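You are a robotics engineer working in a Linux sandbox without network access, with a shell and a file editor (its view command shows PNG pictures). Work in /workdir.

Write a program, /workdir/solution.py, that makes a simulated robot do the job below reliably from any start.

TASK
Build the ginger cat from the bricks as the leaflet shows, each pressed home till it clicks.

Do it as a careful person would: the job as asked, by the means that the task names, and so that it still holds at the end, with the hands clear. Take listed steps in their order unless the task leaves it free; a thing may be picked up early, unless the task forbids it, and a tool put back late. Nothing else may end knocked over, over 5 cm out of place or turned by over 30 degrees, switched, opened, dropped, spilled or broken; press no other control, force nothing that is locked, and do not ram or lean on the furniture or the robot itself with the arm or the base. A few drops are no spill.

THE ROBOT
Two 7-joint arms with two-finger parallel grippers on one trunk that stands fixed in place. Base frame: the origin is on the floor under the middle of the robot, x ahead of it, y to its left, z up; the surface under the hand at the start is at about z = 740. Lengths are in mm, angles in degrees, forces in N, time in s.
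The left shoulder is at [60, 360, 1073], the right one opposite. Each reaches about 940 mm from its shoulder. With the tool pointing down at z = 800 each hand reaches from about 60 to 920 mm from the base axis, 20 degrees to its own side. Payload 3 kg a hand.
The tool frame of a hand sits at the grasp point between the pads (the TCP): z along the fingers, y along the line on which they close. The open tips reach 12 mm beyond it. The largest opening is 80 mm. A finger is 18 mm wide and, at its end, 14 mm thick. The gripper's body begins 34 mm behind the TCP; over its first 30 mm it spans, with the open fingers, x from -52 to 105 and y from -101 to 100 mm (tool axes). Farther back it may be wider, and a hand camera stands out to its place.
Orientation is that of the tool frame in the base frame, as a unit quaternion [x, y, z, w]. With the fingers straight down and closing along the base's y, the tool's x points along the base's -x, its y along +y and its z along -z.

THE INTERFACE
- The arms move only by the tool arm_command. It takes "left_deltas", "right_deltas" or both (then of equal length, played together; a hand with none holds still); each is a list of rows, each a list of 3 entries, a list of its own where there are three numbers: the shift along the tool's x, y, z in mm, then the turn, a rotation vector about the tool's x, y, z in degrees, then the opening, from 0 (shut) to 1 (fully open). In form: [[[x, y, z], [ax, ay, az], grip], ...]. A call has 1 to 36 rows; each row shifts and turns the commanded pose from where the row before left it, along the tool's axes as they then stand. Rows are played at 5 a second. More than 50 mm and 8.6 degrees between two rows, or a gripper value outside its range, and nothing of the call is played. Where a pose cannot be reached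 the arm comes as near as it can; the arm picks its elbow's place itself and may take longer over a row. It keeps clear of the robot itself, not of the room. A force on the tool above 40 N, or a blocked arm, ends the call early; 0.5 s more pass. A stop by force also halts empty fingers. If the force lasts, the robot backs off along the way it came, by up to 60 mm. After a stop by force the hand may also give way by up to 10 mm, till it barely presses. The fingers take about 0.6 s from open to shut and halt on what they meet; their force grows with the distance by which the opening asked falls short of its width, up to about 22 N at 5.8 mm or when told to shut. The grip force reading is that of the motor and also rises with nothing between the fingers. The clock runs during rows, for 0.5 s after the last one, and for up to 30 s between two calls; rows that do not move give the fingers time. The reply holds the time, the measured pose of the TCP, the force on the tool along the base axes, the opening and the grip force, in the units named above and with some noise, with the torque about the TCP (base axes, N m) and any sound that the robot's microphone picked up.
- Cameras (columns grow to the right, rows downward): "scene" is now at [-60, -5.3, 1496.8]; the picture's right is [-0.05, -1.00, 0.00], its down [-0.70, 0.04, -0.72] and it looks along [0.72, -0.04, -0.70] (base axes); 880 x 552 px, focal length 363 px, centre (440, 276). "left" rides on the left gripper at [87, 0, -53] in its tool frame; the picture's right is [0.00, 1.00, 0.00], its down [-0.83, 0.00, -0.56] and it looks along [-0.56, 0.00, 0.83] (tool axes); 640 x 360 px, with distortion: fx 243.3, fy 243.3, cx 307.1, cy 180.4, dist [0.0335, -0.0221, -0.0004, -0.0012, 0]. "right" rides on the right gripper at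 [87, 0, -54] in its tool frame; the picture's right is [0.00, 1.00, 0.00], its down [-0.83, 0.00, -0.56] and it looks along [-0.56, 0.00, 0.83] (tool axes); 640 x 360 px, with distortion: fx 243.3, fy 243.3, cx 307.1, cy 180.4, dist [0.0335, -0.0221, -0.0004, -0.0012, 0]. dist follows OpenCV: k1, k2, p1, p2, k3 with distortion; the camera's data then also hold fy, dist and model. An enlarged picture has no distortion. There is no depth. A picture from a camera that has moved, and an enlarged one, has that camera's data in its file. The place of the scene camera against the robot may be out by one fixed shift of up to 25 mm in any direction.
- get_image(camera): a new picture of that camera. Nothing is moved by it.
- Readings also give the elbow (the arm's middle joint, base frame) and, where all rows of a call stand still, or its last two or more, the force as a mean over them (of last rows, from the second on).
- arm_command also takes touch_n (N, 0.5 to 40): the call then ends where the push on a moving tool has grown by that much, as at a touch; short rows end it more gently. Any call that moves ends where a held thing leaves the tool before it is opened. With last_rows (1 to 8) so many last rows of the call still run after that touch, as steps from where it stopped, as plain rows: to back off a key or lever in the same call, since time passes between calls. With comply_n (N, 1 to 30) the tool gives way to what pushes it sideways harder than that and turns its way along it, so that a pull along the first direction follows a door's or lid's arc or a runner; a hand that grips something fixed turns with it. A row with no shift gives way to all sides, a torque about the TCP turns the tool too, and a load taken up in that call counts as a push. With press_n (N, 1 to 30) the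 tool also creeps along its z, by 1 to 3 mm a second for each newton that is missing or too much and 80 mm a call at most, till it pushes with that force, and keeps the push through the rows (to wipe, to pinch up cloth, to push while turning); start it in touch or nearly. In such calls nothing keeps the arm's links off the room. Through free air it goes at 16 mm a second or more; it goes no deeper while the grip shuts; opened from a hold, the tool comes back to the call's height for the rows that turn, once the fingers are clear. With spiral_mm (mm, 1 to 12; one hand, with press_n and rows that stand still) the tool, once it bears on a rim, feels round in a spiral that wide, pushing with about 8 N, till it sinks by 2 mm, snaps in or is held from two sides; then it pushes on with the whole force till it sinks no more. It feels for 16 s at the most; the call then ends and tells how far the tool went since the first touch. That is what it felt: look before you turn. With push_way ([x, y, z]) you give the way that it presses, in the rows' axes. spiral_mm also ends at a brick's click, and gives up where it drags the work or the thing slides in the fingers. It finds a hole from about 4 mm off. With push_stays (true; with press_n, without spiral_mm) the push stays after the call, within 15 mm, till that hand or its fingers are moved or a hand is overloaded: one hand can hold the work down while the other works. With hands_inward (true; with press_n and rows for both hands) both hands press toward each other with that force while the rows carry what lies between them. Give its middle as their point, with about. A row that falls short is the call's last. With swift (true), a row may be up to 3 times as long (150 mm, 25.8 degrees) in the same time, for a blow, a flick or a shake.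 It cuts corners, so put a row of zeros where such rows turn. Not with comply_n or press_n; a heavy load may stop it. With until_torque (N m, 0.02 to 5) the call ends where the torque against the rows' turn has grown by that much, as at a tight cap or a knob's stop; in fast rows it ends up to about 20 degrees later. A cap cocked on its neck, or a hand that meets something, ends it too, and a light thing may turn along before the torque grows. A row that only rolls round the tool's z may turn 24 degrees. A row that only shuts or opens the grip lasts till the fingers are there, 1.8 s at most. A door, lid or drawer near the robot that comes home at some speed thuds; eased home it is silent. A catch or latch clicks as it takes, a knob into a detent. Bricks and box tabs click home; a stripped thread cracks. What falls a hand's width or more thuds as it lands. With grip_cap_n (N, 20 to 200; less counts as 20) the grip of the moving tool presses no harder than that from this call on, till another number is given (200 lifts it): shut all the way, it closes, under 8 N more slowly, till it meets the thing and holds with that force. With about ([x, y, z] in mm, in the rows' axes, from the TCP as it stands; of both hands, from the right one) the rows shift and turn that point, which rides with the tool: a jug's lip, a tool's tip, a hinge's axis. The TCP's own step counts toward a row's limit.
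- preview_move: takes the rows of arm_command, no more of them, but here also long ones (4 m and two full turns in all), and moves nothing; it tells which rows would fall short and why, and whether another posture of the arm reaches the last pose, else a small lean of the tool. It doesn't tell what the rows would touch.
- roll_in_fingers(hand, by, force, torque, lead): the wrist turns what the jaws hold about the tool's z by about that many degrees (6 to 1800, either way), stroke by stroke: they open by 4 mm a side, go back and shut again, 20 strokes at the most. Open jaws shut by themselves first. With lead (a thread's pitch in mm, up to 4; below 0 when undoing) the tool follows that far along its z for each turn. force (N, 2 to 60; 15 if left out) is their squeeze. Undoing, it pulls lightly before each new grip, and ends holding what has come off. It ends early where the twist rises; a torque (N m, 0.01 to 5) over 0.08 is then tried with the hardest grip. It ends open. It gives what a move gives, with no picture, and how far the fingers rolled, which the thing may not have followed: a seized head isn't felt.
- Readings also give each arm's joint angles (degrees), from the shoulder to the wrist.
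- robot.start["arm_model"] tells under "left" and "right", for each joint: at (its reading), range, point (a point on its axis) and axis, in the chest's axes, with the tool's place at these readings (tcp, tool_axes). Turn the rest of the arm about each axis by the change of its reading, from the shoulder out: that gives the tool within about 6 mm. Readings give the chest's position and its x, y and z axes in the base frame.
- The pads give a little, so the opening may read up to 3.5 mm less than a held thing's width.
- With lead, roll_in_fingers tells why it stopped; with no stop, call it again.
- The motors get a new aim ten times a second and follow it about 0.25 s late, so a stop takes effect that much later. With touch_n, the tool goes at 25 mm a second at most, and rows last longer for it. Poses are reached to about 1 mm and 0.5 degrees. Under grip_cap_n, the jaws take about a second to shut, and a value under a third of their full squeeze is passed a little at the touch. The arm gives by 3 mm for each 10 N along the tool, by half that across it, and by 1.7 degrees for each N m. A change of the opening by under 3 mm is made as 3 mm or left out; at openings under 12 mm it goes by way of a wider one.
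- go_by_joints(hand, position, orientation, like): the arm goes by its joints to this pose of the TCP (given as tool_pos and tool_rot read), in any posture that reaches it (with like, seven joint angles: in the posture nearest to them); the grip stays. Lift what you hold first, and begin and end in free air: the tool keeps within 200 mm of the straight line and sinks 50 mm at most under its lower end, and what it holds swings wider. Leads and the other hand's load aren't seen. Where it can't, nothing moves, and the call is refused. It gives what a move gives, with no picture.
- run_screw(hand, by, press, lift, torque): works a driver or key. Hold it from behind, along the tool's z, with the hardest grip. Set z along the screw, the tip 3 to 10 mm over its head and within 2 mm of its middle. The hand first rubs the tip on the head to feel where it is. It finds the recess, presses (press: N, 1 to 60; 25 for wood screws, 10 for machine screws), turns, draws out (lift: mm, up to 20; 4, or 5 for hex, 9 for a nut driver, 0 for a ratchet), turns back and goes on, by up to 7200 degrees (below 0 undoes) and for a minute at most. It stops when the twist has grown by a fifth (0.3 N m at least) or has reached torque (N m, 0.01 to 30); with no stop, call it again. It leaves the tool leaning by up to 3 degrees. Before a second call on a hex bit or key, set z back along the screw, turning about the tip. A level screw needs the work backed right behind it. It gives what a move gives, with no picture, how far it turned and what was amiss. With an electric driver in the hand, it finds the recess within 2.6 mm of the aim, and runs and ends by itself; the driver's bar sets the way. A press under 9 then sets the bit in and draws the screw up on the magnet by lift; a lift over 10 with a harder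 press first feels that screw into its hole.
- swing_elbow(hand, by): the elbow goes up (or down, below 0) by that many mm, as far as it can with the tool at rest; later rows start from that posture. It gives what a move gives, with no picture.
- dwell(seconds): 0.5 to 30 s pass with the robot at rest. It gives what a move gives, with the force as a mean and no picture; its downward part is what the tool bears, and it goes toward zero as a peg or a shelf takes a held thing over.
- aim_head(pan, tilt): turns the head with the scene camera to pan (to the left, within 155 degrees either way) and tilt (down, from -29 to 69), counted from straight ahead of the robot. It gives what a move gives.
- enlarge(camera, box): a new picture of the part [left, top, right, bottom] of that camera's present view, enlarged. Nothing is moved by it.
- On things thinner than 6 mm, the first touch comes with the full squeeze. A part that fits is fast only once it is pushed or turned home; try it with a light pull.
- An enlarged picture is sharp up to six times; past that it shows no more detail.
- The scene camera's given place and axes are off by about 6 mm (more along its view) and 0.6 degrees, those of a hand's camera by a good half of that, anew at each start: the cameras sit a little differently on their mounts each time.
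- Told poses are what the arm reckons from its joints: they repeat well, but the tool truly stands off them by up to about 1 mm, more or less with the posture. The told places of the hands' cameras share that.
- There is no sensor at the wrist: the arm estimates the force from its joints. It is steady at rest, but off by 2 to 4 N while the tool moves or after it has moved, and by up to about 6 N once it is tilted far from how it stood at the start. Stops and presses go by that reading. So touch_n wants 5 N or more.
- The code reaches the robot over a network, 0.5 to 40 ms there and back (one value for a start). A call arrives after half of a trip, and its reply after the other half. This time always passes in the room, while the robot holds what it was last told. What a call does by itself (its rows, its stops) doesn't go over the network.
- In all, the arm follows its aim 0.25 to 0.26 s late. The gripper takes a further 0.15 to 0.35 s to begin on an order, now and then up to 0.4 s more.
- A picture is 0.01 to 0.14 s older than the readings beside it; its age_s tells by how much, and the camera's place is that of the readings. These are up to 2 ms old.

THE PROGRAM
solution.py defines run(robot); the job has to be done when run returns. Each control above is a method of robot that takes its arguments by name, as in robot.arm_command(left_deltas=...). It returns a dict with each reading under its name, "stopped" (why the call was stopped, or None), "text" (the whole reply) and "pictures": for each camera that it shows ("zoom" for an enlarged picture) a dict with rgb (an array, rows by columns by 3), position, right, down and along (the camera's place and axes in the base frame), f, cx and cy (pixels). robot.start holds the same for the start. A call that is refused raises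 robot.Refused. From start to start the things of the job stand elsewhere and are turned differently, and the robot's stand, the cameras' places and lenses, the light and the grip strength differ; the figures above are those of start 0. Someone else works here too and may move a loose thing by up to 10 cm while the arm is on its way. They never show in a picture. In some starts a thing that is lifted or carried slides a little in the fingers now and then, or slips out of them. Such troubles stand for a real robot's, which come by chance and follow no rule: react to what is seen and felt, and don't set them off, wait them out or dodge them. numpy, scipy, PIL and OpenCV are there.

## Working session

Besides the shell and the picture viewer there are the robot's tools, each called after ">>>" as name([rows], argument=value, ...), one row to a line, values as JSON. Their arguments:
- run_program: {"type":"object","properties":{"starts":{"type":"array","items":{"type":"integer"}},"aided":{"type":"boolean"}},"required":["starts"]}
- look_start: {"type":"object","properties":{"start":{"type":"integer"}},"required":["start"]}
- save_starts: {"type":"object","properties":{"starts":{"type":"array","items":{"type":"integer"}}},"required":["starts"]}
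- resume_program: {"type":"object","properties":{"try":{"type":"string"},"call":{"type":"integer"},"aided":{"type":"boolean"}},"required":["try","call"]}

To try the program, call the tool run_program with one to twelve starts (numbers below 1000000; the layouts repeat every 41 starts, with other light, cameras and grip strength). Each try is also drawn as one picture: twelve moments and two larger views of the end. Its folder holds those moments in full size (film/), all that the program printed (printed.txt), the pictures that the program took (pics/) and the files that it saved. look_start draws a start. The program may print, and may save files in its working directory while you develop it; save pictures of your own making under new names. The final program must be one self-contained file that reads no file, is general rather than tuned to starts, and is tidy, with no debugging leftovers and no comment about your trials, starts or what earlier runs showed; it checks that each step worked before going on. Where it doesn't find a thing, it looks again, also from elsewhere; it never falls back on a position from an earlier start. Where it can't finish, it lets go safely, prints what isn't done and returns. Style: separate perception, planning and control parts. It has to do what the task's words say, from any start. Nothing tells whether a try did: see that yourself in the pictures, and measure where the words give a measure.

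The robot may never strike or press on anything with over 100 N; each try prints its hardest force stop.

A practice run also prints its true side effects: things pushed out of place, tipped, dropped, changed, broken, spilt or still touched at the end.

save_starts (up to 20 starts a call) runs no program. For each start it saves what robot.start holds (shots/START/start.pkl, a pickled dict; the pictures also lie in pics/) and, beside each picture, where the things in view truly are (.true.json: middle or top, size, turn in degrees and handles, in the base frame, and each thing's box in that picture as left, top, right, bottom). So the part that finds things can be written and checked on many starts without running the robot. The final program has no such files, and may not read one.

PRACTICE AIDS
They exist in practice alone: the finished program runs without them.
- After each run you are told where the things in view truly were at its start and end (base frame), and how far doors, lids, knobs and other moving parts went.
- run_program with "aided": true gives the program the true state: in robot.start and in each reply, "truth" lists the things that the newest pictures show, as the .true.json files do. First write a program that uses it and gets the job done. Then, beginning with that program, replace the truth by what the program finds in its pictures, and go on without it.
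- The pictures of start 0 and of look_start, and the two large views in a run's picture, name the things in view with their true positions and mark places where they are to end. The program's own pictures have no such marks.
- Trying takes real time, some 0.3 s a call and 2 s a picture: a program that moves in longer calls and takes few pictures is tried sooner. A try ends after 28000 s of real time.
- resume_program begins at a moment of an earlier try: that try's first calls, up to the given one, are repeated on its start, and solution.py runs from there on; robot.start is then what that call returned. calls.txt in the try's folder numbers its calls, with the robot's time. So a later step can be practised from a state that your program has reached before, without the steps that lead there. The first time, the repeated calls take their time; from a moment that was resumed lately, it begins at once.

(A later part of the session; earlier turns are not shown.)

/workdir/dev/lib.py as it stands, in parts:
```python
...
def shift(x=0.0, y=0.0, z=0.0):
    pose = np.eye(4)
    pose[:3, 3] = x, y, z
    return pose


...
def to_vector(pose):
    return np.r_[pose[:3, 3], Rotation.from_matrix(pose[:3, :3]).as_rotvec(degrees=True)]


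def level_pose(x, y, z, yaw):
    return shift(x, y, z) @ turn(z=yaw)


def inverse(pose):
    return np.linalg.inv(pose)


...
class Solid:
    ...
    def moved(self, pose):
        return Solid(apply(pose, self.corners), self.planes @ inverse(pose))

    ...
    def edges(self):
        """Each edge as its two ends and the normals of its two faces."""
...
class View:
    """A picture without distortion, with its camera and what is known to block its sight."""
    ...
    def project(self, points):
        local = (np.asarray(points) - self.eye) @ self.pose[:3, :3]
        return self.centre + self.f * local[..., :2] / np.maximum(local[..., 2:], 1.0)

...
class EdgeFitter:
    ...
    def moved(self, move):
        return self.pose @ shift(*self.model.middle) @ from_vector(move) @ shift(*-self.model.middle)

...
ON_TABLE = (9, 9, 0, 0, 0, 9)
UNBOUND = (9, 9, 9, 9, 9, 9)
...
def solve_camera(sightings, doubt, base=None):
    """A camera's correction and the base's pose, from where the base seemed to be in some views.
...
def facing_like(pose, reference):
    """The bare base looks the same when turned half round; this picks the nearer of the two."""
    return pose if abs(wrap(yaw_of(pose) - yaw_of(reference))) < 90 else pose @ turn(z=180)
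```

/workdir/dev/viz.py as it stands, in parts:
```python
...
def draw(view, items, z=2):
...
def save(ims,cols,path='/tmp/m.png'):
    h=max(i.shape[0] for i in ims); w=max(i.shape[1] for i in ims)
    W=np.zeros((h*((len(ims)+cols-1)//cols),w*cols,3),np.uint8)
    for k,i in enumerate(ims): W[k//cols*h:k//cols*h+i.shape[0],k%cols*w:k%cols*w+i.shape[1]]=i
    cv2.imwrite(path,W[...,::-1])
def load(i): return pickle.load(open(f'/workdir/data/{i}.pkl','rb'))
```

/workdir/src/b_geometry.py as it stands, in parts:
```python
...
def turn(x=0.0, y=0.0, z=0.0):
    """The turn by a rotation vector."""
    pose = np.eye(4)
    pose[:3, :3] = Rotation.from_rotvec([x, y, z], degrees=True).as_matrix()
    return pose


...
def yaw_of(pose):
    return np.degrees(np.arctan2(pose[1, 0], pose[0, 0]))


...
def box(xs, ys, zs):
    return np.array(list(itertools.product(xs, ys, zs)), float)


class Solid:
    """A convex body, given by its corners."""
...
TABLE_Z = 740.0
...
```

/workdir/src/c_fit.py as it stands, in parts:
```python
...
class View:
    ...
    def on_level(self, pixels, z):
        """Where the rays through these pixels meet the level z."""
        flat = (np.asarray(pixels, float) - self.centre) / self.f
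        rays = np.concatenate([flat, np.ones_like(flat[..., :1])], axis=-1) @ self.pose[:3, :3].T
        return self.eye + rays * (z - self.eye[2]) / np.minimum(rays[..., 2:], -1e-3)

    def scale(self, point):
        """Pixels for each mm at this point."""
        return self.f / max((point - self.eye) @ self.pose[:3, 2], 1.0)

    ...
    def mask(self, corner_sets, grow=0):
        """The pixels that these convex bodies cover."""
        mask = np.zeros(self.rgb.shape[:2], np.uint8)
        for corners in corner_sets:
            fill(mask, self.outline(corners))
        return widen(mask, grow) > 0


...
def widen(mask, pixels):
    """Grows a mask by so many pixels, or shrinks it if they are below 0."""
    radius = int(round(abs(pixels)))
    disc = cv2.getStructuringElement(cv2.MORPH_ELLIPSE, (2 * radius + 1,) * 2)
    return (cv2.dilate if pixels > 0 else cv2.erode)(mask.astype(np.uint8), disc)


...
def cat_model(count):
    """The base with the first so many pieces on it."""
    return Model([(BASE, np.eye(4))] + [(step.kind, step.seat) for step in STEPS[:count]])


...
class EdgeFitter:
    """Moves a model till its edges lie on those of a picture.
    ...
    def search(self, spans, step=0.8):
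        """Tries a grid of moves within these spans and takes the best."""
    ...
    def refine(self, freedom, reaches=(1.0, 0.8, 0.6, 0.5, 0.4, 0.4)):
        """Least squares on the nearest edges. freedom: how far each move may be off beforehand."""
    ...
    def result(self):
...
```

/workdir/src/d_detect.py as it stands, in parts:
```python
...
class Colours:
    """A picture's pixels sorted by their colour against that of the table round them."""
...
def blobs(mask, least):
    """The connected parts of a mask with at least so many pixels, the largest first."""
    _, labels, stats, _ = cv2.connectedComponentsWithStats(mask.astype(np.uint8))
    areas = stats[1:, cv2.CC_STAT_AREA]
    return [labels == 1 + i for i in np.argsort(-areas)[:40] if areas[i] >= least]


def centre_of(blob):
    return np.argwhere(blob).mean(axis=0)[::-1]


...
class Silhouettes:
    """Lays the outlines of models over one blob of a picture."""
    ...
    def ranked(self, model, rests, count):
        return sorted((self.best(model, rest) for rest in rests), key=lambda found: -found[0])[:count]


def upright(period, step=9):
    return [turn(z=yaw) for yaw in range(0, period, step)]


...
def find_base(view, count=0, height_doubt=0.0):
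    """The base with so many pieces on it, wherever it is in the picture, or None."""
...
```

```bash
cd /workdir && cat src/c_fit.py
```

```text
# ======================================================================================
# Perception: pictures and the fitting of edge models
# ======================================================================================

BODY_EDGE, STUD_RIM, STUD_HOLE = range(3)


class View:
    """A picture without distortion, with its camera and what is known to block its sight."""

    def __init__(self, picture, correction=np.eye(4), blockers=()):
        self.rgb = np.asarray(picture["rgb"], np.float32)
        self.size = np.array(self.rgb.shape[1::-1])
        self.f = float(picture["f"])
        self.centre = np.array([picture["cx"], picture["cy"]], float) - PIXEL_SHIFT
        self.told = camera_pose(picture)
        self.pose = self.told @ correction
        self.blockers = list(blockers)
        self.tensor, self.directions = self._edge_maps()

    def _edge_maps(self):
        """The colour gradient's tensor, and the edges as vectors of twice their angle."""
        smooth = cv2.GaussianBlur(self.rgb, (0, 0), 0.9)
        dx = cv2.Sobel(smooth, cv2.CV_32F, 1, 0, scale=1 / 8)
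        dy = cv2.Sobel(smooth, cv2.CV_32F, 0, 1, scale=1 / 8)
        tensor = np.stack([(dx * dx).sum(2), (dx * dy).sum(2), (dy * dy).sum(2)], axis=2)
        light = cv2.GaussianBlur(self.rgb.max(axis=2), (0, 0), 12) + 40
        tensor /= (light * light)[..., None]
        doubled = np.stack([tensor[..., 0] - tensor[..., 2], 2 * tensor[..., 1]], axis=2)
        strength = np.sqrt(np.linalg.norm(doubled, axis=2, keepdims=True)) + 1e-9
        return tensor, doubled / (strength * (strength + EDGE_CONTRAST))

    @property
    def eye(self):
        return self.pose[:3, 3]

    def project(self, points):
        local = (np.asarray(points) - self.eye) @ self.pose[:3, :3]
        return self.centre + self.f * local[..., :2] / np.maximum(local[..., 2:], 1.0)

    def on_level(self, pixels, z):
        """Where the rays through these pixels meet the level z."""
        flat = (np.asarray(pixels, float) - self.centre) / self.f
        rays = np.concatenate([flat, np.ones_like(flat[..., :1])], axis=-1) @ self.pose[:3, :3].T
        return self.eye + rays * (z - self.eye[2]) / np.minimum(rays[..., 2:], -1e-3)

    def scale(self, point):
        """Pixels for each mm at this point."""
        return self.f / max((point - self.eye) @ self.pose[:3, 2], 1.0)

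    def shows(self, points, border=2):
        pixels = self.project(points)
        shown = np.all((pixels > border) & (pixels < self.size - 1 - border), axis=1)
        for solid in self.blockers:
            shown &= ~solid.hides(points, self.eye)
        return shown

    def outline(self, corners):
        return cv2.convexHull(self.project(corners).clip(-9999, 9999).astype(np.float32))[:, 0]

    def mask(self, corner_sets, grow=0):
        """The pixels that these convex bodies cover."""
        mask = np.zeros(self.rgb.shape[:2], np.uint8)
        for corners in corner_sets:
            fill(mask, self.outline(corners))
        return widen(mask, grow) > 0


PIXEL_SHIFT = 0.5
EDGE_CONTRAST = 0.012


def camera_pose(picture):
    pose = shift(*picture["position"])
    axes = np.column_stack([picture[name] for name in ("right", "down", "along")])
    pose[:3, :3] = Rotation.from_matrix(axes).as_matrix()
    return pose


def fill(mask, polygon):
    cv2.fillConvexPoly(mask, np.round(polygon * 16).astype(np.int32), 1, shift=4)


def widen(mask, pixels):
    """Grows a mask by so many pixels, or shrinks it if they are below 0."""
    radius = int(round(abs(pixels)))
    disc = cv2.getStructuringElement(cv2.MORPH_ELLIPSE, (2 * radius + 1,) * 2)
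    return (cv2.dilate if pixels > 0 else cv2.erode)(mask.astype(np.uint8), disc)


def sample(image, pixels):
    """The image between its pixels; pixels has the shape (n, m, 2)."""
    return cv2.remap(image, pixels.astype(np.float32), None, cv2.INTER_LINEAR)


class Model:
    """The edges of pieces that move as one, as points with their tangents."""

    def __init__(self, parts):
        self.solids = [kind.body.moved(pose) for kind, pose in parts]
        self.studs = np.vstack([apply(pose, kind.studs) for kind, pose in parts])
        rows = [row for solid in self.solids for row in self._body_rows(solid)]
        rows += [row for stud in self.studs for row in self._stud_rows(stud)]
        table = np.array(rows)
        self.points, self.tangents = table[:, 0:3], table[:, 3:6]
        self.faces, self.sort = table[:, 6:12].reshape(-1, 2, 3), table[:, 12]
        tops = self.points[self.sort == STUD_RIM]
        self.corners = np.vstack([solid.corners for solid in self.solids] + [tops])
        self.middle = (self.corners.min(axis=0) + self.corners.max(axis=0)) / 2

    @staticmethod
    def _body_rows(solid, spacing=2.0):
        for start, end, first, second in solid.edges():
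            length = np.linalg.norm(end - start)
            count = max(int(length / spacing), 2)
            for share in (np.arange(count) + 0.5) / count:
                point = start + share * (end - start)
                yield [*point, *(end - start) / length, *first, *second, BODY_EDGE]

    @staticmethod
    def _stud_rows(foot, count=12):
        for angle in (np.arange(count) + 0.5) * 2 * np.pi / count:
            out = np.array([np.cos(angle), np.sin(angle), 0])
            for radius, sort in ((STUD_RADIUS, STUD_RIM), (HOLE_RADIUS, STUD_HOLE)):
                point = foot + radius * out + [0, 0, STUD_HEIGHT]
                yield [*point, -out[1], out[0], 0, 0, 0, 1, 0, 0, 1, sort]

    def facing(self, eye):
        """The indices of the edge points that the model does not hide from this eye."""
        rays = eye - self.points
        rays /= np.linalg.norm(rays, axis=1, keepdims=True)
        index = np.flatnonzero((np.einsum("nfk,nk->nf", self.faces, rays) > 0.02).any(axis=1))
        for solid in self.solids:
            index = index[~solid.hides(self.points[index], eye)]
        body = index[self.sort[index] == BODY_EDGE]
        points, rays = self.points[body, None], rays[body, None]
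        rise = self.studs[:, 2] + STUD_HEIGHT * 0.8 - points[..., 2]
        passing = points[..., :2] + rays[..., :2] * (rise / np.maximum(rays[..., 2], 0.05))[..., None]
        near = np.linalg.norm(passing - self.studs[:, :2], axis=2) < STUD_RADIUS + 0.5
        return np.setdiff1d(index, body[(near & (rise > 0)).any(axis=1)])


@lru_cache(maxsize=None)
def piece_model(kind):
    return Model([(kind, np.eye(4))])


@lru_cache(maxsize=None)
def cat_model(count):
    """The base with the first so many pieces on it."""
    return Model([(BASE, np.eye(4))] + [(step.kind, step.seat) for step in STEPS[:count]])


@dataclass
class Fit:
    """A model's pose, how well the picture bears its edges out, and the share of them in view."""
    pose: np.ndarray
    support: float
    shown: float


class EdgeFitter:
    """Moves a model till its edges lie on those of a picture.

    Moves are six numbers: shifts along and turns about the model's own axes, at its middle.
    """

    def __init__(self, view, model, pose):
        self.view, self.model, self.pose = view, model, pose
        self.pick_edges()

    def pick_edges(self):
        facing = self.model.facing(apply(inverse(self.pose), self.view.eye))
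        self.index = facing[self.view.shows(apply(self.pose, self.model.points[facing]))]
        self.shown = len(self.index) / max(len(facing), 1)

    def moved(self, move):
        return self.pose @ shift(*self.model.middle) @ from_vector(move) @ shift(*-self.model.middle)

    def layout(self, stride=1):
        """The edge points in the picture, their normals, and their travel for each move."""
        index = self.index[::stride]
        points = self.model.points[index]
        pixels = self.view.project(apply(self.pose, points))
        along = self.view.project(apply(self.pose, points + 0.1 * self.model.tangents[index])) - pixels
        normals = along[:, ::-1] * [1, -1] / (np.linalg.norm(along, axis=1, keepdims=True) + 1e-9)
        travel = [self.view.project(apply(self.moved(move), points)) - pixels for move in np.eye(6) * 0.1]
        return pixels, normals, np.stack(travel, axis=2) / 0.1

    @staticmethod
    def agreement(directions, pixels, normals):
        """How well the picture's edges agree with the model's, for each set of pixels."""
        doubled = np.column_stack([normals[:, 0] ** 2 - normals[:, 1] ** 2, 2 * normals.prod(axis=1)])
        return np.einsum("mnk,nk->mn", sample(directions, pixels), doubled)

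    def search(self, spans, step=0.8):
        """Tries a grid of moves within these spans and takes the best."""
        if len(self.index) < 12:
            return self
        pixels, normals, travel = self.layout(stride=2 * (len(self.index) // 700) + 1)
        radius = np.linalg.norm(self.model.corners - self.model.middle, axis=1).max()
        steps = [step] * 3 + [1.5 * np.degrees(step / radius)] * 3
        axes = [np.arange(-round(span / size), round(span / size) + 1) * size for span, size in zip(spans, steps)]
        moves = np.array(list(itertools.product(*axes)), np.float32)
        blur = 0.4 * step * self.view.scale(self.pose[:3, 3])
        directions = cv2.GaussianBlur(self.view.directions, (0, 0), blur)
        rates = travel.reshape(-1, 6).T.astype(np.float32)
        scores = [self.agreement(directions, pixels + (chunk @ rates).reshape(len(chunk), -1, 2), normals).mean(1)
                  for chunk in np.array_split(moves, len(moves) // 1000 + 1)]
        self.pose = self.moved(moves[np.argmax(np.concatenate(scores))])
        self.pick_edges()
        return self

    def offsets(self, pixels, normals, reach):
        """How far along its normal each point finds an edge, and how clear that edge is."""
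        along = np.linspace(-1.5, 1.5, 25) * reach
        tensor = sample(self.view.tensor, pixels[:, None] + along[:, None] * normals[:, None])
        nx, ny = normals[:, :1], normals[:, 1:]
        profile = np.sqrt(np.maximum(
            nx * nx * tensor[..., 0] + 2 * nx * ny * tensor[..., 1] + ny * ny * tensor[..., 2], 0))
        profile = cv2.GaussianBlur(profile, (7, 1), 0.4 / (along[1] - along[0]))
        left, middle, right = profile[:, :-2], profile[:, 1:-1], profile[:, 2:]
        clear = middle / (middle + 2 * EDGE_CONTRAST) * ((middle >= left) & (middle > right))
        best = np.argmax(clear * np.exp(-(along[1:-1] / reach) ** 2), axis=1)
        at = np.arange(len(best)), best
        bend = np.maximum(2 * middle[at] - left[at] - right[at], 1e-9)
        fine = np.clip((right[at] - left[at]) / (2 * bend), -0.5, 0.5)
        return along[best + 1] + fine * (along[1] - along[0]), clear[at] ** 2

    def refine(self, freedom, reaches=(1.0, 0.8, 0.6, 0.5, 0.4, 0.4)):
        """Least squares on the nearest edges. freedom: how far each move may be off beforehand."""
        stiffness = np.diag(1 / np.maximum(freedom, 1e-4) ** 2)
        total = np.zeros(6)
        scale = self.view.scale(self.pose[:3, 3])
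        for reach in reaches if len(self.index) >= 12 else ():
            reach = max(reach * scale, 1.3)
            pixels, normals, travel = self.layout()
            offsets, clear = self.offsets(pixels, normals, reach)
            rates = np.einsum("nk,nkm->nm", normals, travel)
            move = np.zeros(6)
            for _ in range(4):
                weights = clear / (1 + ((offsets - rates @ move) / (0.4 * reach)) ** 2) ** 2
                move = np.linalg.solve((rates.T * weights) @ rates + stiffness,
                                       (rates.T * weights) @ offsets - stiffness @ total)
            total += move
            self.pose = self.moved(move)
        return self

    def result(self):
        if len(self.index) < 12:
            return Fit(self.pose, 0.0, self.shown)
        pixels, normals, _ = self.layout()
        agreement = self.agreement(self.view.directions, pixels[None], normals)[0]
        body = self.model.sort[self.index] == BODY_EDGE
        support = np.mean([agreement[group].mean() for group in (body, ~body) if group.sum() >= 6])
        return Fit(self.pose, float(support), self.shown)


ON_TABLE = (9, 9, 0, 0, 0, 9)
UNBOUND = (9, 9, 9, 9, 9, 9)
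```

```bash
cd /workdir && cat src/d_detect.py src/e_calib.py dev/base.py dev/viz.py dev/t3.py dev/build.sh
```

```text
# ======================================================================================
# Perception: finding the pieces, the base and the leaflet
# ======================================================================================

FAMILY = {"white": "white", "green": "green", "orange": "warm", "red": "warm", "brown": "warm"}


class Colours:
    """A picture's pixels sorted by their colour against that of the table round them."""

    def __init__(self, view):
        logs = np.log(cv2.GaussianBlur(view.rgb, (0, 0), 1.2) + 6)
        tones = np.dstack([logs[..., 0] - logs[..., 1], logs[..., 2] - logs[..., 1], logs[..., 0]])
        plain = (np.abs(tones[..., 0] - 0.08) < 0.16) & (np.abs(tones[..., 1] + 0.22) < 0.2)
        plain &= view.rgb.max(axis=2) > 45
        typical = np.median(tones[plain], axis=0) if plain.any() else np.array([0.08, -0.22, 5.0])
        bare = plain & np.all(np.abs(tones - typical)[..., :2] < (0.1, 0.11), axis=2)
        reach = 25 * view.scale(view.on_level(view.size / 2, TABLE_Z))
        for _ in range(2):
            self.tones = tones - self._spread(tones, bare, typical, reach)
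            bare &= self.tones[..., 1] < 0.025
        red, blue, light = self.tones.transpose(2, 0, 1)
        self.table = self._largest_hull(bare)
        self.masks = {"warm": red > 0.22, "green": red < -0.25,
                      "white": (np.abs(red) < 0.2) & (blue > 0.06) & (light > -0.9)}

    @staticmethod
    def _spread(tones, bare, typical, reach, thin=8):
        """The table's tones, carried over the things that lie on it."""
        weighted = np.dstack([tones * bare[..., None], bare]).astype(np.float32)
        small = cv2.resize(weighted, None, fx=1 / thin, fy=1 / thin, interpolation=cv2.INTER_AREA)
        small = cv2.GaussianBlur(small, (0, 0), max(reach / thin, 1.0))
        mean = (small[..., :3] + 1e-3 * typical) / (small[..., 3:] + 1e-3)
        return cv2.resize(mean.astype(np.float32), tones.shape[1::-1])

    @staticmethod
    def _largest_hull(mask):
        hull = np.zeros(mask.shape, np.uint8)
        for blob in blobs(widen(mask, -2), 1)[:1]:
            fill(hull, cv2.convexHull(cv2.findNonZero(blob.astype(np.uint8)))[:, 0])
        return hull > 0

    def name(self, region):
        """The colour of a region of the picture."""
        if not region.any():
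            return None
        red, blue, light = np.median(self.tones[region], axis=0)
        if red < -0.2:
            return "green"
        if red < 0.15:
            return "white" if blue > 0.03 else None
        if light < -0.5 and red < 1.0:
            return "brown"
        return "red" if red > 0.7 and blue > -0.35 * red else "orange"


def blobs(mask, least):
    """The connected parts of a mask with at least so many pixels, the largest first."""
    _, labels, stats, _ = cv2.connectedComponentsWithStats(mask.astype(np.uint8))
    areas = stats[1:, cv2.CC_STAT_AREA]
    return [labels == 1 + i for i in np.argsort(-areas)[:40] if areas[i] >= least]


def centre_of(blob):
    return np.argwhere(blob).mean(axis=0)[::-1]


@dataclass(eq=False)
class Piece:
    """A loose piece where it was last seen."""
    kind: Kind
    pose: np.ndarray
    support: float = 0.0

    @property
    def corners(self):
        return apply(self.pose, piece_model(self.kind).corners)


class Silhouettes:
    """Lays the outlines of models over one blob of a picture."""

    def __init__(self, view, blob, unknown, z, margin):
        self.view, self.z = view, z
        self.spot = view.on_level(centre_of(blob), z + FLAT)
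        self.zoom = min(1.0, 0.9 / view.scale(self.spot))
        pad = int(margin * view.scale(self.spot))
        rows, columns = np.nonzero(blob)
        self.origin = np.array([columns.min(), rows.min()]) - pad
        worth = np.pad(np.where(blob, 1, np.where(unknown, 0, -1)).astype(np.float32), pad)
        worth = worth[rows.min():rows.max() + 2 * pad + 1, columns.min():columns.max() + 2 * pad + 1]
        self.worth = cv2.resize(worth, None, fx=self.zoom, fy=self.zoom, interpolation=cv2.INTER_AREA)

    def best(self, model, rest):
        """The score and the pose of the best place for a model that rests in this way."""
        pose = shift(*self.spot[:2], self.z) @ rest
        middle = apply(pose, model.middle)
        outline = self.view.outline(apply(pose, model.corners)) * self.zoom
        low = np.floor(outline.min(axis=0))
        size = (np.ceil(outline.max(axis=0)) - low + 1).astype(int)[::-1]
        if np.any(size > self.worth.shape):
            return -np.inf, pose
        stamp = np.zeros(size, np.uint8)
        fill(stamp, outline - low)
        _, score, _, at = cv2.minMaxLoc(cv2.matchTemplate(self.worth, stamp.astype(np.float32), cv2.TM_CCORR))
        pixel = self.view.project(middle) + self.origin + (np.array(at) - low) / self.zoom
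        return score, shift(*(self.view.on_level(pixel, middle[2]) - middle)) @ pose

    def ranked(self, model, rests, count):
        return sorted((self.best(model, rest) for rest in rests), key=lambda found: -found[0])[:count]


def upright(period, step=9):
    return [turn(z=yaw) for yaw in range(0, period, step)]


def explain_blob(view, colours, blob, unknown, family):
    """The piece that best accounts for a blob, or for a part of it."""
    shapes = {(kind.form, kind.columns): kind for kind in KINDS if FAMILY[kind.colour] == family}
    silhouettes = Silhouettes(view, blob, unknown, TABLE_Z, 30)
    guesses = [(score, kind, pose) for kind in shapes.values()
               for score, pose in silhouettes.ranked(piece_model(kind), upright(kind.period), 4 if kind.period > 180 else 2)]
    top = max(score for score, _, _ in guesses)
    best, best_merit = None, 0.0
    for score, shape, pose in guesses:
        if score < 0.62 * top:
            continue
        fit = EdgeFitter(view, piece_model(shape), pose).search((3, 3, 0, 0, 0, 8)).refine(ON_TABLE).result()
        region = view.mask([apply(fit.pose, shape.body.corners)])
        kind = Kind(colours.name(region & ~unknown), shape.form, shape.columns)
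        inside, outside = (region & blob).sum(), (region & ~blob & ~unknown).sum()
        merit = fit.support + 0.5 * (inside - outside) * silhouettes.zoom ** 2 / top
        if kind in KINDS and fit.support > 0.45 and fit.shown > 0.6 and inside > 1.5 * outside and merit > best_merit:
            best, best_merit = Piece(kind, fit.pose, fit.support), merit
    return best


def find_pieces(view, known=(), wanted=lambda spot: True):
    """The loose pieces in a picture. known: corner sets of other things that it may show."""
    colours = Colours(view)
    unknown = view.mask([solid.corners for solid in view.blockers] + list(known), 2)
    pieces = []
    for family, mask in colours.masks.items():
        queue = blobs(widen(widen(mask & ~unknown, -1), 1), 60)
        while queue:
            blob = queue.pop()
            spot = view.on_level(centre_of(blob), TABLE_Z + FLAT)
            area = blob.sum() / view.scale(spot) ** 2
            if not (200 < area < 12000 and wanted(spot) and colours.table[blob].mean() > 0.3):
                continue
            piece = explain_blob(view, colours, blob, unknown, family)
            if piece:
                pieces.append(piece)
                taken = view.mask([piece.corners], view.scale(spot))
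                unknown |= taken
                queue += blobs(widen(widen(blob & ~taken, -2), 2), 60)
    return pieces


def cat_corners(pose, count):
    """The corners of the base and of each piece on it, with their studs."""
    seats = [(BASE, np.eye(4))] + [(step.kind, step.seat) for step in STEPS[:count]]
    return [apply(pose @ seat, piece_model(kind).corners) for kind, seat in seats]


def find_base(view, count=0, height_doubt=0.0):
    """The base with so many pieces on it, wherever it is in the picture, or None."""
    colours = Colours(view)
    coloured = colours.masks["warm"] | colours.masks["white"] if count else False
    unknown = view.mask([solid.corners for solid in view.blockers], 2) | coloured
    green = colours.masks["green"]
    model, fits = cat_model(count), []
    for blob in blobs(widen(widen(widen(green, 3), -6), 3), 200)[:3]:
        area = blob.sum() / view.scale(view.on_level(centre_of(blob), TABLE_Z)) ** 2
        if area < 2500:
            continue
        silhouettes = Silhouettes(view, blob, unknown | green, TABLE_Z, 90)
        for _, pose in silhouettes.ranked(cat_model(0), upright(180, 3), 2):
            for flip in (0, 180) if count else (0,):
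                fitter = EdgeFitter(view, model, pose @ turn(z=flip))
                fitter.search((7, 7, height_doubt, 0, 0, 2), 1.2)
                fits.append(fitter.refine(UNBOUND if height_doubt else ON_TABLE, (1.2, 1, 1, 0.8, 0.6, 0.5, 0.4)).result())
    best = max(fits, key=lambda fit: fit.support, default=None)
    return best if best and best.support > 0.55 and best.shown > 0.5 else None


# ======================================================================================
# Perception: the cameras' true places
# ======================================================================================

def solve_camera(sightings, doubt, base=None):
    """A camera's correction and the base's pose, from where the base seemed to be in some views.

    sightings: pairs of the camera's told pose and the base's pose in the camera's frame.
    doubt: how far the camera's place (mm) and axes (degrees) may be off.
    """
    marks = box((-80, 80), (-48, 48), [FLAT])
    first = base if base is not None else sightings[0][0] @ sightings[0][1]

    def unpack(values):
        placed = level_pose(*first[:2, 3] + values[6:8], TABLE_Z + values[8], yaw_of(first) + values[9])
        return from_vector(values[:6]), placed if base is None else base

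    def misfit(values):
        correction, placed = unpack(values)
        errors = [apply(told @ correction @ seen, marks) - apply(placed, marks) for told, seen in sightings]
        return np.r_[np.ravel(errors) / 0.5, values / np.r_[np.repeat(doubt, 3), 50, 50, 1.0, 50]]

    solution = least_squares(misfit, np.zeros(10))
    return *unpack(solution.x), 0.5 * np.sqrt(np.mean(solution.fun[:-10] ** 2))


def facing_like(pose, reference):
    """The bare base looks the same when turned half round; this picks the nearer of the two."""
    return pose if abs(wrap(yaw_of(pose) - yaw_of(reference))) < 90 else pose @ turn(z=180)
import numpy as np, cv2
from scipy.spatial.transform import Rotation as Rot
np.set_printoptions(precision=2, suppress=True, linewidth=200)
DOWN = Rot.from_quat([0,1,0,0])
def ori(yaw, pitch=0):
    return Rot.from_euler('z',yaw,degrees=True)*DOWN*Rot.from_euler('y',pitch,degrees=True)
class X:
    def __init__(s, robot):
        s.robot=robot; s.r=robot.start; s.g={'left':1.0,'right':1.0}
    def pose(s,h):
        return np.array(s.r[h+'_tool_pos'],float), Rot.from_quat(s.r[h+'_tool_rot'])
    def rows(s,h,p,R,step=45,n=None):
        p0,R0=s.pose(h); d=np.array(p)-p0; rv=(R0.inv()*R).as_rotvec()
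        n=n or int(max(np.ceil(np.linalg.norm(d)/step), np.ceil(np.degrees(np.linalg.norm(rv))/8),1))
        return [[list((R0*Rot.from_rotvec(rv*i/n)).inv().apply(d/n)), list(np.degrees(rv/n)), s.g[h]] for i in range(n)]
    def show(s,h,tag=''):
        r=s.r; R=s.pose(h)[1]
        extra={k:v for k,v in r.items() if not (k.startswith('left') or k.startswith('right') or k in('text','truth','pictures','chest position','chest axes','head pan, tilt','clock','arm_model')) and v is not None}
        print(tag,'t',r['clock'],r[h+'_tool_pos'],(R*DOWN.inv()).as_euler('zyx',degrees=True),'F',r[h+'_force'],'T',r[h+'_ft_torque'],'o',r[h+'_opening'],r[h+'_grip_force'],extra)
    def cmd(s,h,rows,tag='',**kw):
        s.r=s.robot.arm_command(**{h+'_deltas':rows},**kw); s.show(h,tag); return s.r
    def move(s,h,p,R,tag='',step=45,n=None,tail=0,**kw):
        return s.cmd(h,s.rows(h,p,R,step,n)+[[[0,0,0],[0,0,0],s.g[h]]]*tail,tag,**kw)
    def grip(s,h,mm,tag='grip',**kw):
        s.g[h]=mm/80
        return s.cmd(h,[[[0,0,0],[0,0,0],s.g[h]]]*3,tag,**kw)
    def dwell(s,h,t=0.5):
        s.r=s.robot.dwell(seconds=t); s.show(h,'dwell')
    def zoom(s,h,box):
        return s.robot.enlarge(camera=h,box=[int(v) for v in box])

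def proj(P,X):
    d=np.atleast_2d(X)-P['position']; z=d@P['along']
    return np.stack([d@P['right']/z,d@P['down']/z],-1)*P['f']+[P['cx'],P['cy']]
def cam_now(x,h):
    s=x.robot.start; P=s['pictures'][h]
    p0=np.array(s[h+'_tool_pos']); R0=Rot.from_quat(s[h+'_tool_rot']); p,R=x.pose(h); D=R*R0.inv()
    Q=dict(P); Q['position']=p+D.apply(P['position']-p0)
    for k in('right','down','along'): Q[k]=D.apply(np.array(P[k]))
    return Q
def box_round(P,pts,W=640,H=360,pad=6):
    uv=proj(P,pts); lo=uv.min(0)-pad; hi=uv.max(0)+pad
    w=min(max(hi[0]-lo[0],(hi[1]-lo[1])*W/H,W/6),W); hh=w*H/W
    l=np.clip((lo[0]+hi[0]-w)/2,0,W-w); t=np.clip((lo[1]+hi[1]-hh)/2,0,H-hh)
    return [int(round(v)) for v in (l,t,l+w,t+hh)]
import cv2, numpy as np, pickle
from lib import *
np.set_printoptions(precision=2, suppress=True, linewidth=200)
def draw(view, items, z=2):
    im=cv2.resize(view.rgb.astype(np.uint8),None,fx=z,fy=z,interpolation=cv2.INTER_CUBIC)
    for model,pose,*label in items:
        F=EdgeFitter(view,model,pose)
        for u in view.project(apply(pose,model.points[F.index])):
            cv2.circle(im,tuple(np.round(((u+0.5)*z-0.5)*16).astype(int)),12,(0,255,255),-1,cv2.LINE_AA,4)
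        if label:
            u=view.project(pose[:3,3])*z; cv2.putText(im,label[0],(int(u[0])-40,int(u[1])+30),0,0.45,(0,0,255),1,cv2.LINE_AA)
    return im
def save(ims,cols,path='/tmp/m.png'):
    h=max(i.shape[0] for i in ims); w=max(i.shape[1] for i in ims)
    W=np.zeros((h*((len(ims)+cols-1)//cols),w*cols,3),np.uint8)
    for k,i in enumerate(ims): W[k//cols*h:k//cols*h+i.shape[0],k%cols*w:k%cols*w+i.shape[1]]=i
    cv2.imwrite(path,W[...,::-1])
def load(i): return pickle.load(open(f'/workdir/data/{i}.pkl','rb'))
from viz import *
import lib,time,sys
lib.PIXEL_SHIFT=float(sys.argv[1])
cal={}
for s in (0,1,2,3,4,5,7,10):
    D=load(f'a{s}'); t=D['start']['truth'][0]; P0=level_pose(*t['centre'][:2],740,t['yaw']); base=None
    for h in ('right','left','scene'):
        S=[];sup=[]; t0=time.time()
        for d in D['data'][1:2] if h=='scene' else D['data']:
            if d['cam']!=h or d['tag']=='survey': continue
            v=View(d['pic']); f=find_base(v,0,30 if h=='scene' else 10)
            sup.append(f.support if f else 0)
            if f: S.append((v.told,inverse(v.pose)@facing_like(f.pose,P0)))
        if not S: print(s,h,'none'); continue
        c,b,rms=solve_camera(S,(15,0.6) if h=='scene' else (3.5,0.4),base)
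        base=b; cal[s,h]=c; cal[s,'base']=b
        print(s,h,to_vector(c),to_vector(inverse(P0)@b)[[0,1,2,5]] if h=='right' else '','rms %.2f t %.1f'%(rms,time.time()-t0),np.array(sup))
pickle.dump(cal,open('../data/cal.pkl','wb'))
#!/bin/bash
cd /workdir; cat src/*.py > dev/lib.py
```

View /workdir/start0/pics/000_scene.png

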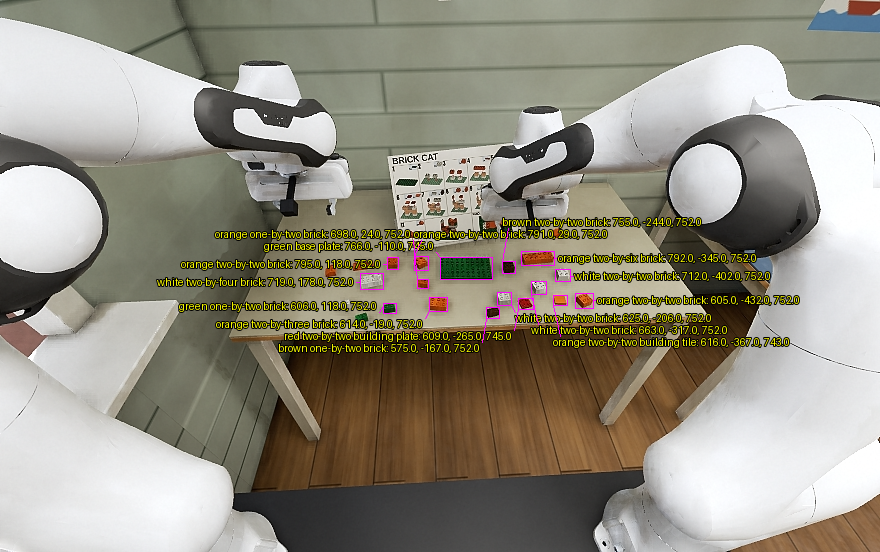

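```bash
cd /workdir && cat solution.py; ls runs runs/004_start0 runs/004_start0/pics; cat dev/mont.py
```

```text
import sys, pickle, time; sys.path.insert(0,'/workdir/dev')
from base import *
def run(robot):
    x=X(robot); h='right'; data=[]
    T=robot.start['truth']; plate=T[0]; c=np.array(plate['centre'])
    a=np.radians(plate['yaw']); u=np.array([np.cos(a),np.sin(a),0]); v=np.array([-u[1],u[0],0])
    corners=[c+i*80*u+j*48*v for i in(-1,1) for j in(-1,1)]
    def shot(tag,cam,box):
        r=robot.enlarge(camera=cam,box=box); data.append(dict(tag=tag,cam=cam,box=box,pic=r['pictures']['zoom'],read={k:v for k,v in x.r.items() if k not in('pictures','truth')},truth=r['truth']))
    x.move('right',[480,-520,1000],DOWN); x.move('left',[480,520,1000],DOWN)
    P=robot.start['pictures']['scene']
    for y in (-330,-60,210):
        shot('scene','scene',box_round(P,[[xx,y+d,740] for xx in(560,930) for d in(-170,170)],880,552,0))
    shot('leaf','scene',box_round(P,[[xx,-90+d,z] for xx,z in((880,740),(1050,950)) for d in(-260,260)],880,552,0))
    for y in (-380,-150):
        x.move(h,[680,y,960],DOWN,tail=1)
        shot('survey',h,[110,0,510,225])
    for yaw,pitch,off in ((0,0,(-50,0,110)),(0,25,(-50,0,110)),(-50,0,(-50,0,110)),(90,0,(-40,-20,110)),(90,25,(-40,-20,110)),(90,-20,(-40,20,110)),(150,0,(-50,-20,110))):
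        x.move(h,c+off,ori(yaw,pitch),tail=1)
        shot('calib',h,box_round(cam_now(x,h),corners))
    x.move('right',[520,-520,1000],ori(60))
    h='left'
    for y in (300,100):
        x.move(h,[680,y,960],DOWN,tail=1)
        shot('survey',h,[110,0,510,225])
    for yaw,pitch,off in ((-45,0,(-110,110,130)),(-100,0,(-110,110,130)),(0,0,(-110,110,130))):
        x.move(h,c+off,ori(yaw,pitch),tail=1)
        shot('calib',h,box_round(cam_now(x,h),corners))
    pickle.dump(dict(start={k:v for k,v in robot.start.items()},data=data),open('data.pkl','wb'))
runs:
002_start0
003_start0
003_start1
003_start2
003_start3
003_start4
003_start7
004_start0
005_start0
006_start0
006_start1
006_start10
006_start2
006_start3
006_start4
006_start5
006_start7

runs/004_start0:
calls.txt
film
film.png
pics
printed.txt
solution.py

runs/004_start0/pics:
000_left.json
000_left.png
000_right.json
000_right.png
000_scene.json
000_scene.png
020_right.json
020_right.png
021_zoom.json
021_zoom.png
024_right.json
024_right.png
027_right.json
027_right.png
028_zoom.json
028_zoom.png
032_right.json
032_right.png
033_zoom.json
033_zoom.png
036_zoom.json
036_zoom.png
051_zoom.json
051_zoom.png
055_zoom.json
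055_zoom.png
import sys
from PIL import Image, ImageDraw
out,cols=sys.argv[1],int(sys.argv[2]); fs=sys.argv[3:]
ims=[Image.open(f).convert('RGB') for f in fs]
w=max(i.width for i in ims); h=max(i.height for i in ims)
W=Image.new('RGB',(w*cols,h*((len(ims)+cols-1)//cols)))
for i,(m,f) in enumerate(zip(ims,fs)):
    ImageDraw.Draw(m).text((3,3),f.split('/')[-1],fill=(255,0,255)); W.paste(m,((i%cols)*w,(i//cols)*h))
W.save(out)
```

```bash
cd /workdir && python3 dev/mont.py /tmp/m.png 2 runs/004_start0/pics/020_right.png runs/004_start0/pics/024_right.png runs/004_start0/pics/027_right.png runs/004_start0/pics/028_zoom.png runs/004_start0/pics/032_right.png runs/004_start0/pics/033_zoom.png runs/004_start0/pics/036_zoom.png runs/004_start0/pics/051_zoom.png
```

```text
(no output)
```

View /tmp/m.png

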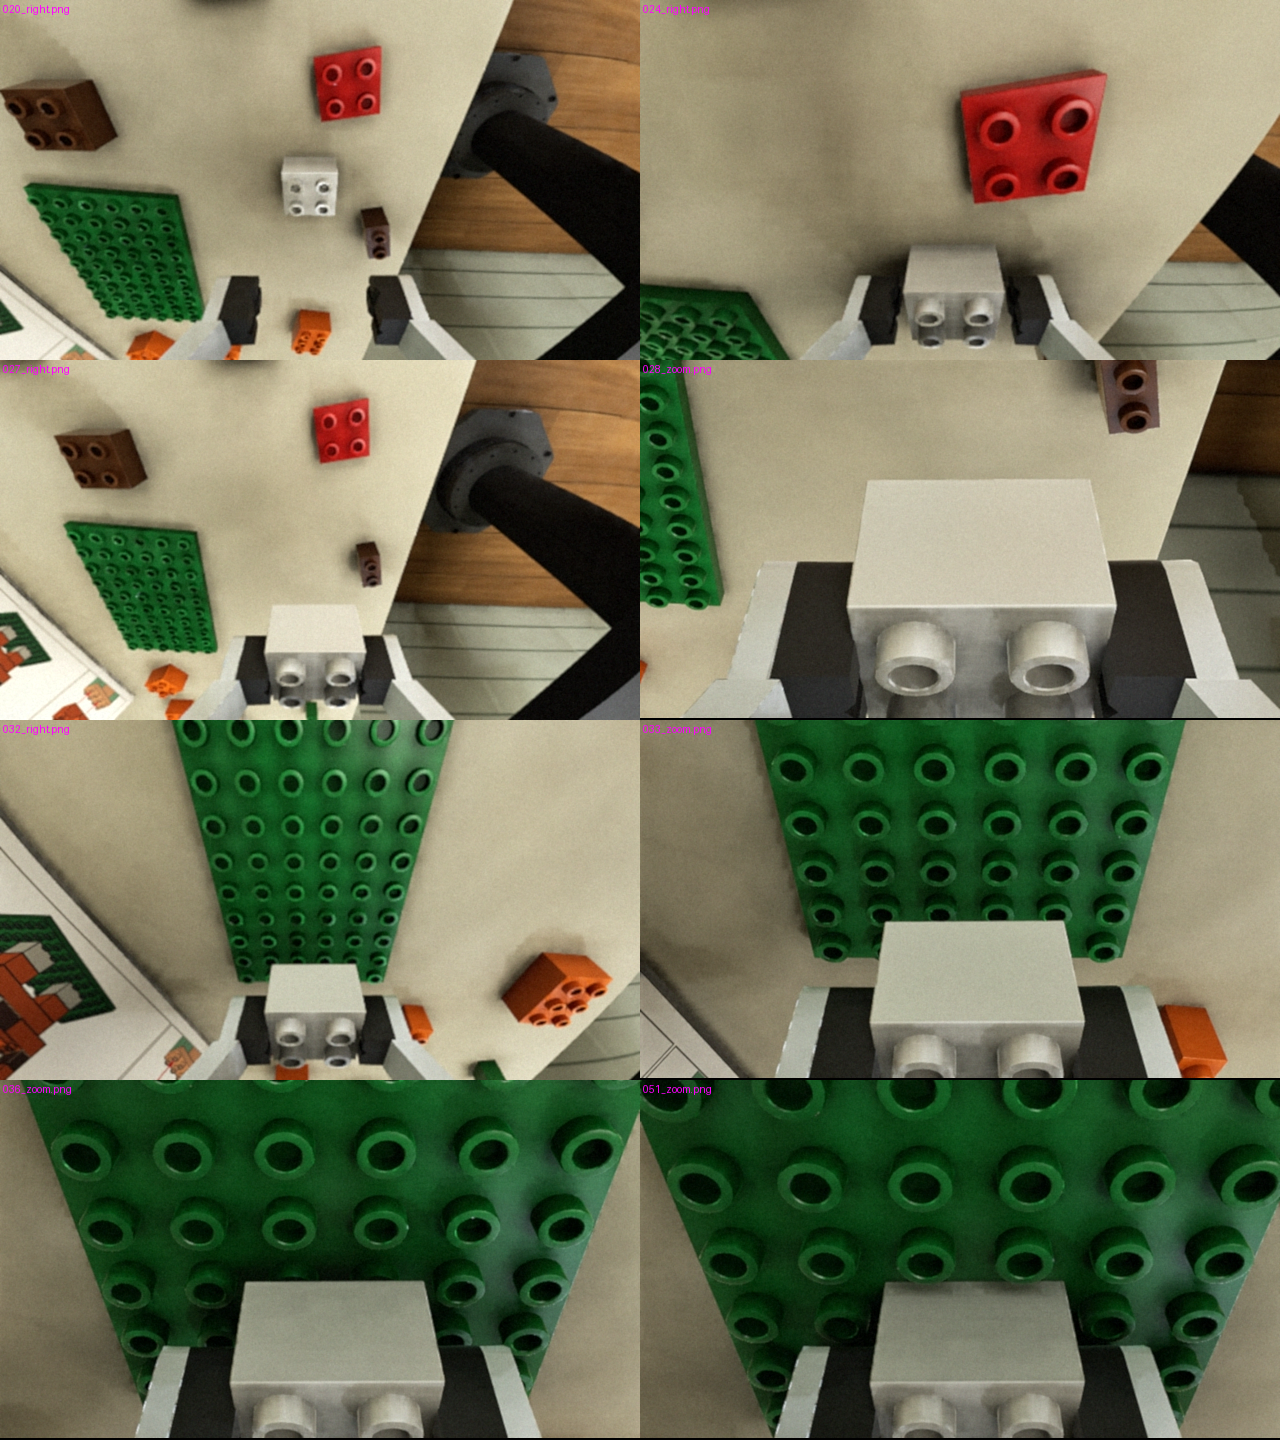

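```bash
cd /workdir && python3 - <<'E'
import re
p='src/d_detect.py'; s=open(p).read()
old=s[s.index("def find_base("):]
new='''def find_base(view, count=0, height_doubt=0.0):
    """The base with so many pieces on it, wherever it is in the picture, or None."""
    colours = Colours(view)
    coloured = colours.masks["warm"] | colours.masks["white"] if count else False
    green = colours.masks["green"]
    unknown = view.mask([solid.corners for solid in view.blockers], 2) | coloured | green
    heights = TABLE_Z + np.linspace(-height_doubt, height_doubt, 7 if height_doubt else 1)
    model, fits = cat_model(count), []
    for blob in blobs(widen(widen(widen(green, 3), -6), 3), 200)[:3]:
        if blob.sum() / view.scale(view.on_level(centre_of(blob), TABLE_Z)) ** 2 < 2500:
            continue
        rough = Silhouettes(view, blob, unknown, TABLE_Z, 90).ranked(cat_model(0), upright(180, 4), 1)[0][1]
        rests = [turn(z=yaw_of(rough) + change) for change in np.arange(-6, 7, 1.5)]
        guesses = [Silhouettes(view, blob, unknown, z, 90).ranked(cat_model(0), rests, 1)[0] for z in heights]
        for _, pose in sorted(guesses, key=lambda guess: -guess[0])[:2]:
            for flip in (0, 180) if count else (0,):
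                fitter = EdgeFitter(view, model, pose @ turn(z=flip))
                fitter.search((5, 5, height_doubt / 3, 0, 0, 1.5), 1.2)
                fitter.refine(UNBOUND if height_doubt else ON_TABLE, (1.2, 1, 1, 0.8, 0.6, 0.5, 0.4))
                fits.append(fitter.result())
    best = max(fits, key=lambda fit: fit.support, default=None)
    return best if best and best.support > 0.55 and best.shown > 0.5 else None
'''
open(p,'w').write(s.replace(old,new))
p='src/b_geometry.py'; s=open(p).read()
s+='''

# ======================================================================================
# The gripper's shape, in the tool frame
# ======================================================================================

TIP = 12.0


def finger_solids(opening):
    """The two fingers, each as its slim end and its slanting shank."""
    solids = []
    for side in (-1, 1):
        near = side * opening / 2
        solids.append(Solid(np.vstack([box((-9, 9), (near, near + side * 11), [TIP]),
                                       box((-9, 9), (near, near + side * 15), [-8])])))
        solids.append(Solid(np.vstack([box((-9, 9), (near + side * 4, near + side * 15), [-8]),
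                                       box((-11, 11), (near + side * 12, near + side * 30), [-34])])))
    return solids
'''
open(p,'w').write(s)
E
dev/build.sh; cd dev; cat > t4.py <<'E'
from viz import *
import json
D=load('a4'); d=D['data'][6]; print(d['read'].keys())
for f in ('020_right','024_right','027_right'):
    print(json.load(open(f'../runs/004_start0/pics/{f}.json')))
E
python3 t4.py; cat ../runs/004_start0/calls.txt | head -40
```

```text
dict_keys(['stopped', 'text', 'clock', 'left_tool_pos', 'left_tool_rot', 'left_force', 'left_ft_torque', 'left_opening', 'left_grip_force', 'left_joint angles', 'left_elbow', 'right_tool_pos', 'right_tool_rot', 'right_force', 'right_ft_torque', 'right_opening', 'right_grip_force', 'right_joint angles', 'right_elbow', "right joints allow a turn about the tool's z of", 'chest position', 'chest axes', 'head pan, tilt'])
{'position': [629.5, -293.8, 883.4], 'right': [-0.9982, -0.0601, 0.0008], 'down': [-0.0492, 0.8254, 0.5624], 'along': [-0.0344, 0.5613, -0.8268], 'f': 243.3, 'cx': 307.1, 'cy': 180.4, 'fy': 243.3, 'dist': [0.0335, -0.0221, -0.0004, -0.0012, 0], 'model': 'radial', 'age_s': 0.022}
{'position': [630.0, -291.9, 812.2], 'right': [-0.9986, -0.052, 0.0035], 'down': [-0.041, 0.8257, 0.5626], 'along': [-0.0322, 0.5616, -0.8268], 'f': 243.3, 'cx': 307.1, 'cy': 180.4, 'fy': 243.3, 'dist': [0.0335, -0.0221, -0.0004, -0.0012, 0], 'model': 'radial', 'age_s': 0.042}
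{'position': [629.4, -293.2, 913.7], 'right': [-0.9988, -0.0505, -0.0009], 'down': [-0.0422, 0.8257, 0.5626], 'along': [-0.0277, 0.562, -0.8267], 'f': 243.3, 'cx': 307.1, 'cy': 180.4, 'fy': 243.3, 'dist': [0.0335, -0.0221, -0.0004, -0.0012, 0], 'model': 'radial', 'age_s': 0.025}
1 2.9 s arm_command
2 4.0 s dwell
3 5.0 s dwell
4 5.7 s arm_command
5 6.4 s arm_command
6 7.1 s arm_command
7 7.8 s arm_command
8 8.6 s arm_command
9 9.3 s arm_command
10 10.0 s arm_command
11 10.7 s arm_command
12 11.4 s arm_command
13 12.2 s arm_command
14 12.9 s arm_command
15 13.6 s arm_command
16 14.3 s arm_command
17 15.0 s arm_command
18 15.0 s get_image
19 15.1 s enlarge
20 16.8 s arm_command
21 16.8 s get_image
22 18.3 s arm_command
23 19.4 s arm_command
24 19.5 s get_image
25 19.5 s enlarge
26 21.4 s arm_command
27 22.5 s arm_command
28 22.5 s get_image
29 22.6 s enlarge
30 23.9 s arm_command
31 25.0 s arm_command
32 25.0 s enlarge
33 26.1 s arm_command
34 27.2 s arm_command
35 28.4 s arm_command
36 29.5 s arm_command
37 30.6 s arm_command
38 31.7 s arm_command
39 32.9 s arm_command
40 34.0 s arm_command
```

```bash
cd /workdir/dev; cat >> viz.py <<'E'
import json
from PIL import Image
def loadpic(stem):
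    p=json.load(open(stem+'.json')); p['rgb']=np.array(Image.open(stem+'.png').convert('RGB')); return p
def tool_pose(r,h):
    P=shift(*r[h+'_tool_pos']); P[:3,:3]=Rotation.from_quat(r[h+'_tool_rot']).as_matrix(); return P
def wire(im,view,solids,z=2,col=(255,0,255)):
    for s in solids:
        for a,b,_,_ in s.edges():
            u=((view.project(np.array([a,b]))+0.5)*z-0.5).clip(-5000,5000)
            cv2.line(im,tuple(np.round(u[0]).astype(int)),tuple(np.round(u[1]).astype(int)),col,1,cv2.LINE_AA)
    return im
E
cat > t3.py <<'E'
from viz import *
import lib,time,sys
lib.PIXEL_SHIFT=float(sys.argv[1])
cal={}
for s in (0,1,2,3,4,5,7,10):
    D=load(f'a{s}'); t=D['start']['truth'][0]; P0=level_pose(*t['centre'][:2],740,t['yaw']); base=None
    for h in ('right','left','scene'):
        S=[];sup=[]; t0=time.time()
        for d in D['data'][1:2] if h=='scene' else D['data']:
            if d['cam']!=h or d['tag']=='survey': continue
            bl=[] if h=='scene' else [f.moved(tool_pose(d['read'],h)) for f in finger_solids(80)]
            v=View(d['pic'],blockers=bl); f=find_base(v,0,30 if h=='scene' else 10)
            sup.append(f.support if f else 0)
            if f: S.append((v.told,inverse(v.pose)@facing_like(f.pose,P0)))
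        if not S: print(s,h,'none'); continue
        c,b,rms=solve_camera(S,(15,0.6) if h=='scene' else (3.5,0.4),base)
        base=b; cal[s,h]=c; cal[s,'base']=b
        print(s,h,to_vector(c),to_vector(inverse(P0)@b)[[0,1,2,5]] if h=='right' else '','rms %.2f t %.1f'%(rms,time.time()-t0),np.array(sup))
pickle.dump(cal,open('../data/cal.pkl','wb'))
E
python3 t3.py 0.5
```

```text
0 right none
0 left [-10.18  -3.27  -8.14  -0.1    0.09   0.16]  rms 2.03 t 0.8 [0.88 0.66 0.85]
0 scene [ -5.34  -5.18 -26.47   0.09  -0.22   0.23]  rms 0.02 t 0.4 [0.89]
1 right [ 1.59  3.59  5.08 -0.35  0.09  0.32] [ 0.7   0.35  0.69 -0.28] rms 0.22 t 2.0 [0.87 0.87 0.86 0.   0.88 0.   0.  ]
1 left [-9.05 -3.83 -6.82 -0.32  1.06 -1.62]  rms 3.26 t 0.7 [0.86 0.71 0.85]
1 scene [ -4.06 -10.2   -4.81   0.43   0.13   0.28]  rms 0.03 t 0.5 [0.88]
2 right none
2 left [ 3.19  5.59  2.24  0.56 -0.13 -0.14]  rms 0.39 t 0.7 [0.79 0.   0.64]
2 scene [ -9.71   0.72 -15.89   0.01  -0.09   0.32]  rms 0.02 t 0.3 [0.86]
3 right none
3 left [-7.49 -4.34 -8.92  0.04 -0.39  0.07]  rms 2.11 t 0.7 [0.85 0.67 0.85]
3 scene [-2.8  -6.98 -2.6   0.3   0.85  0.27]  rms 0.06 t 0.5 [0.88]
4 right [ 2.08  1.67  4.05 -0.23  0.29  0.15] [ 0.01 -0.61  0.2  -0.62] rms 0.07 t 1.9 [0.85 0.   0.86 0.   0.   0.   0.  ]
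4 left [-2.23 -2.76 -8.13 -0.23  1.08 -0.82]  rms 3.71 t 0.8 [0.85 0.61 0.84]
4 scene [  5.9   -8.87 -16.6    0.09   0.21   0.24]  rms 0.03 t 0.4 [0.88]
5 right [ 4.19 -0.18 -1.29 -0.46 -0.91  1.15] [ 4.23  0.62 -8.5  -0.89] rms 2.84 t 1.9 [0.88 0.85 0.86 0.73 0.87 0.   0.72]
5 left [10.4  -0.06 11.75 -0.11 -1.31  2.5 ]  rms 2.99 t 0.7 [0.86 0.79 0.87]
5 scene [-7.49 -4.56 -5.74  0.06  1.25  0.48]  rms 0.10 t 0.3 [0.87]
7 right none
7 left none
7 scene [  0.22 -13.57 -13.49  -0.23  -0.14   0.14]  rms 0.08 t 0.3 [0.85]
10 right [-3.04  0.8  -6.38  0.03 -0.13  0.36] [ 2.99 -0.59  5.91  0.1 ] rms 2.77 t 2.1 [0.85 0.84 0.66 0.83 0.86 0.   0.78]
10 left none
10 scene [ -1.25  -4.16 -17.72  -0.2   -0.05   0.21]  rms 0.03 t 0.4 [0.84]
```

```bash
cd /workdir/dev; cat > t4.py <<'E'
from viz import *
import sys
ims=[]
for s,i in ((0,6),(0,9),(4,9),(4,16),(7,6),(5,9)):
    D=load(f'a{s}'); d=D['data'][i]; h=d['cam']
    bl=[f.moved(tool_pose(d['read'],h)) for f in finger_solids(80)]
    v=View(d['pic'],blockers=bl); f=find_base(v,0,10)
    C=Colours(v)
    im=draw(v,[(cat_model(0),f.pose)] if f else [],1); wire(im,v,bl,1)
    ims+= [im, np.dstack([C.masks['warm'],C.masks['green'],C.masks['white']]).astype(np.uint8)*255]
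save(ims,2)
E
python3 t4.py
```

```text
(no output)
```

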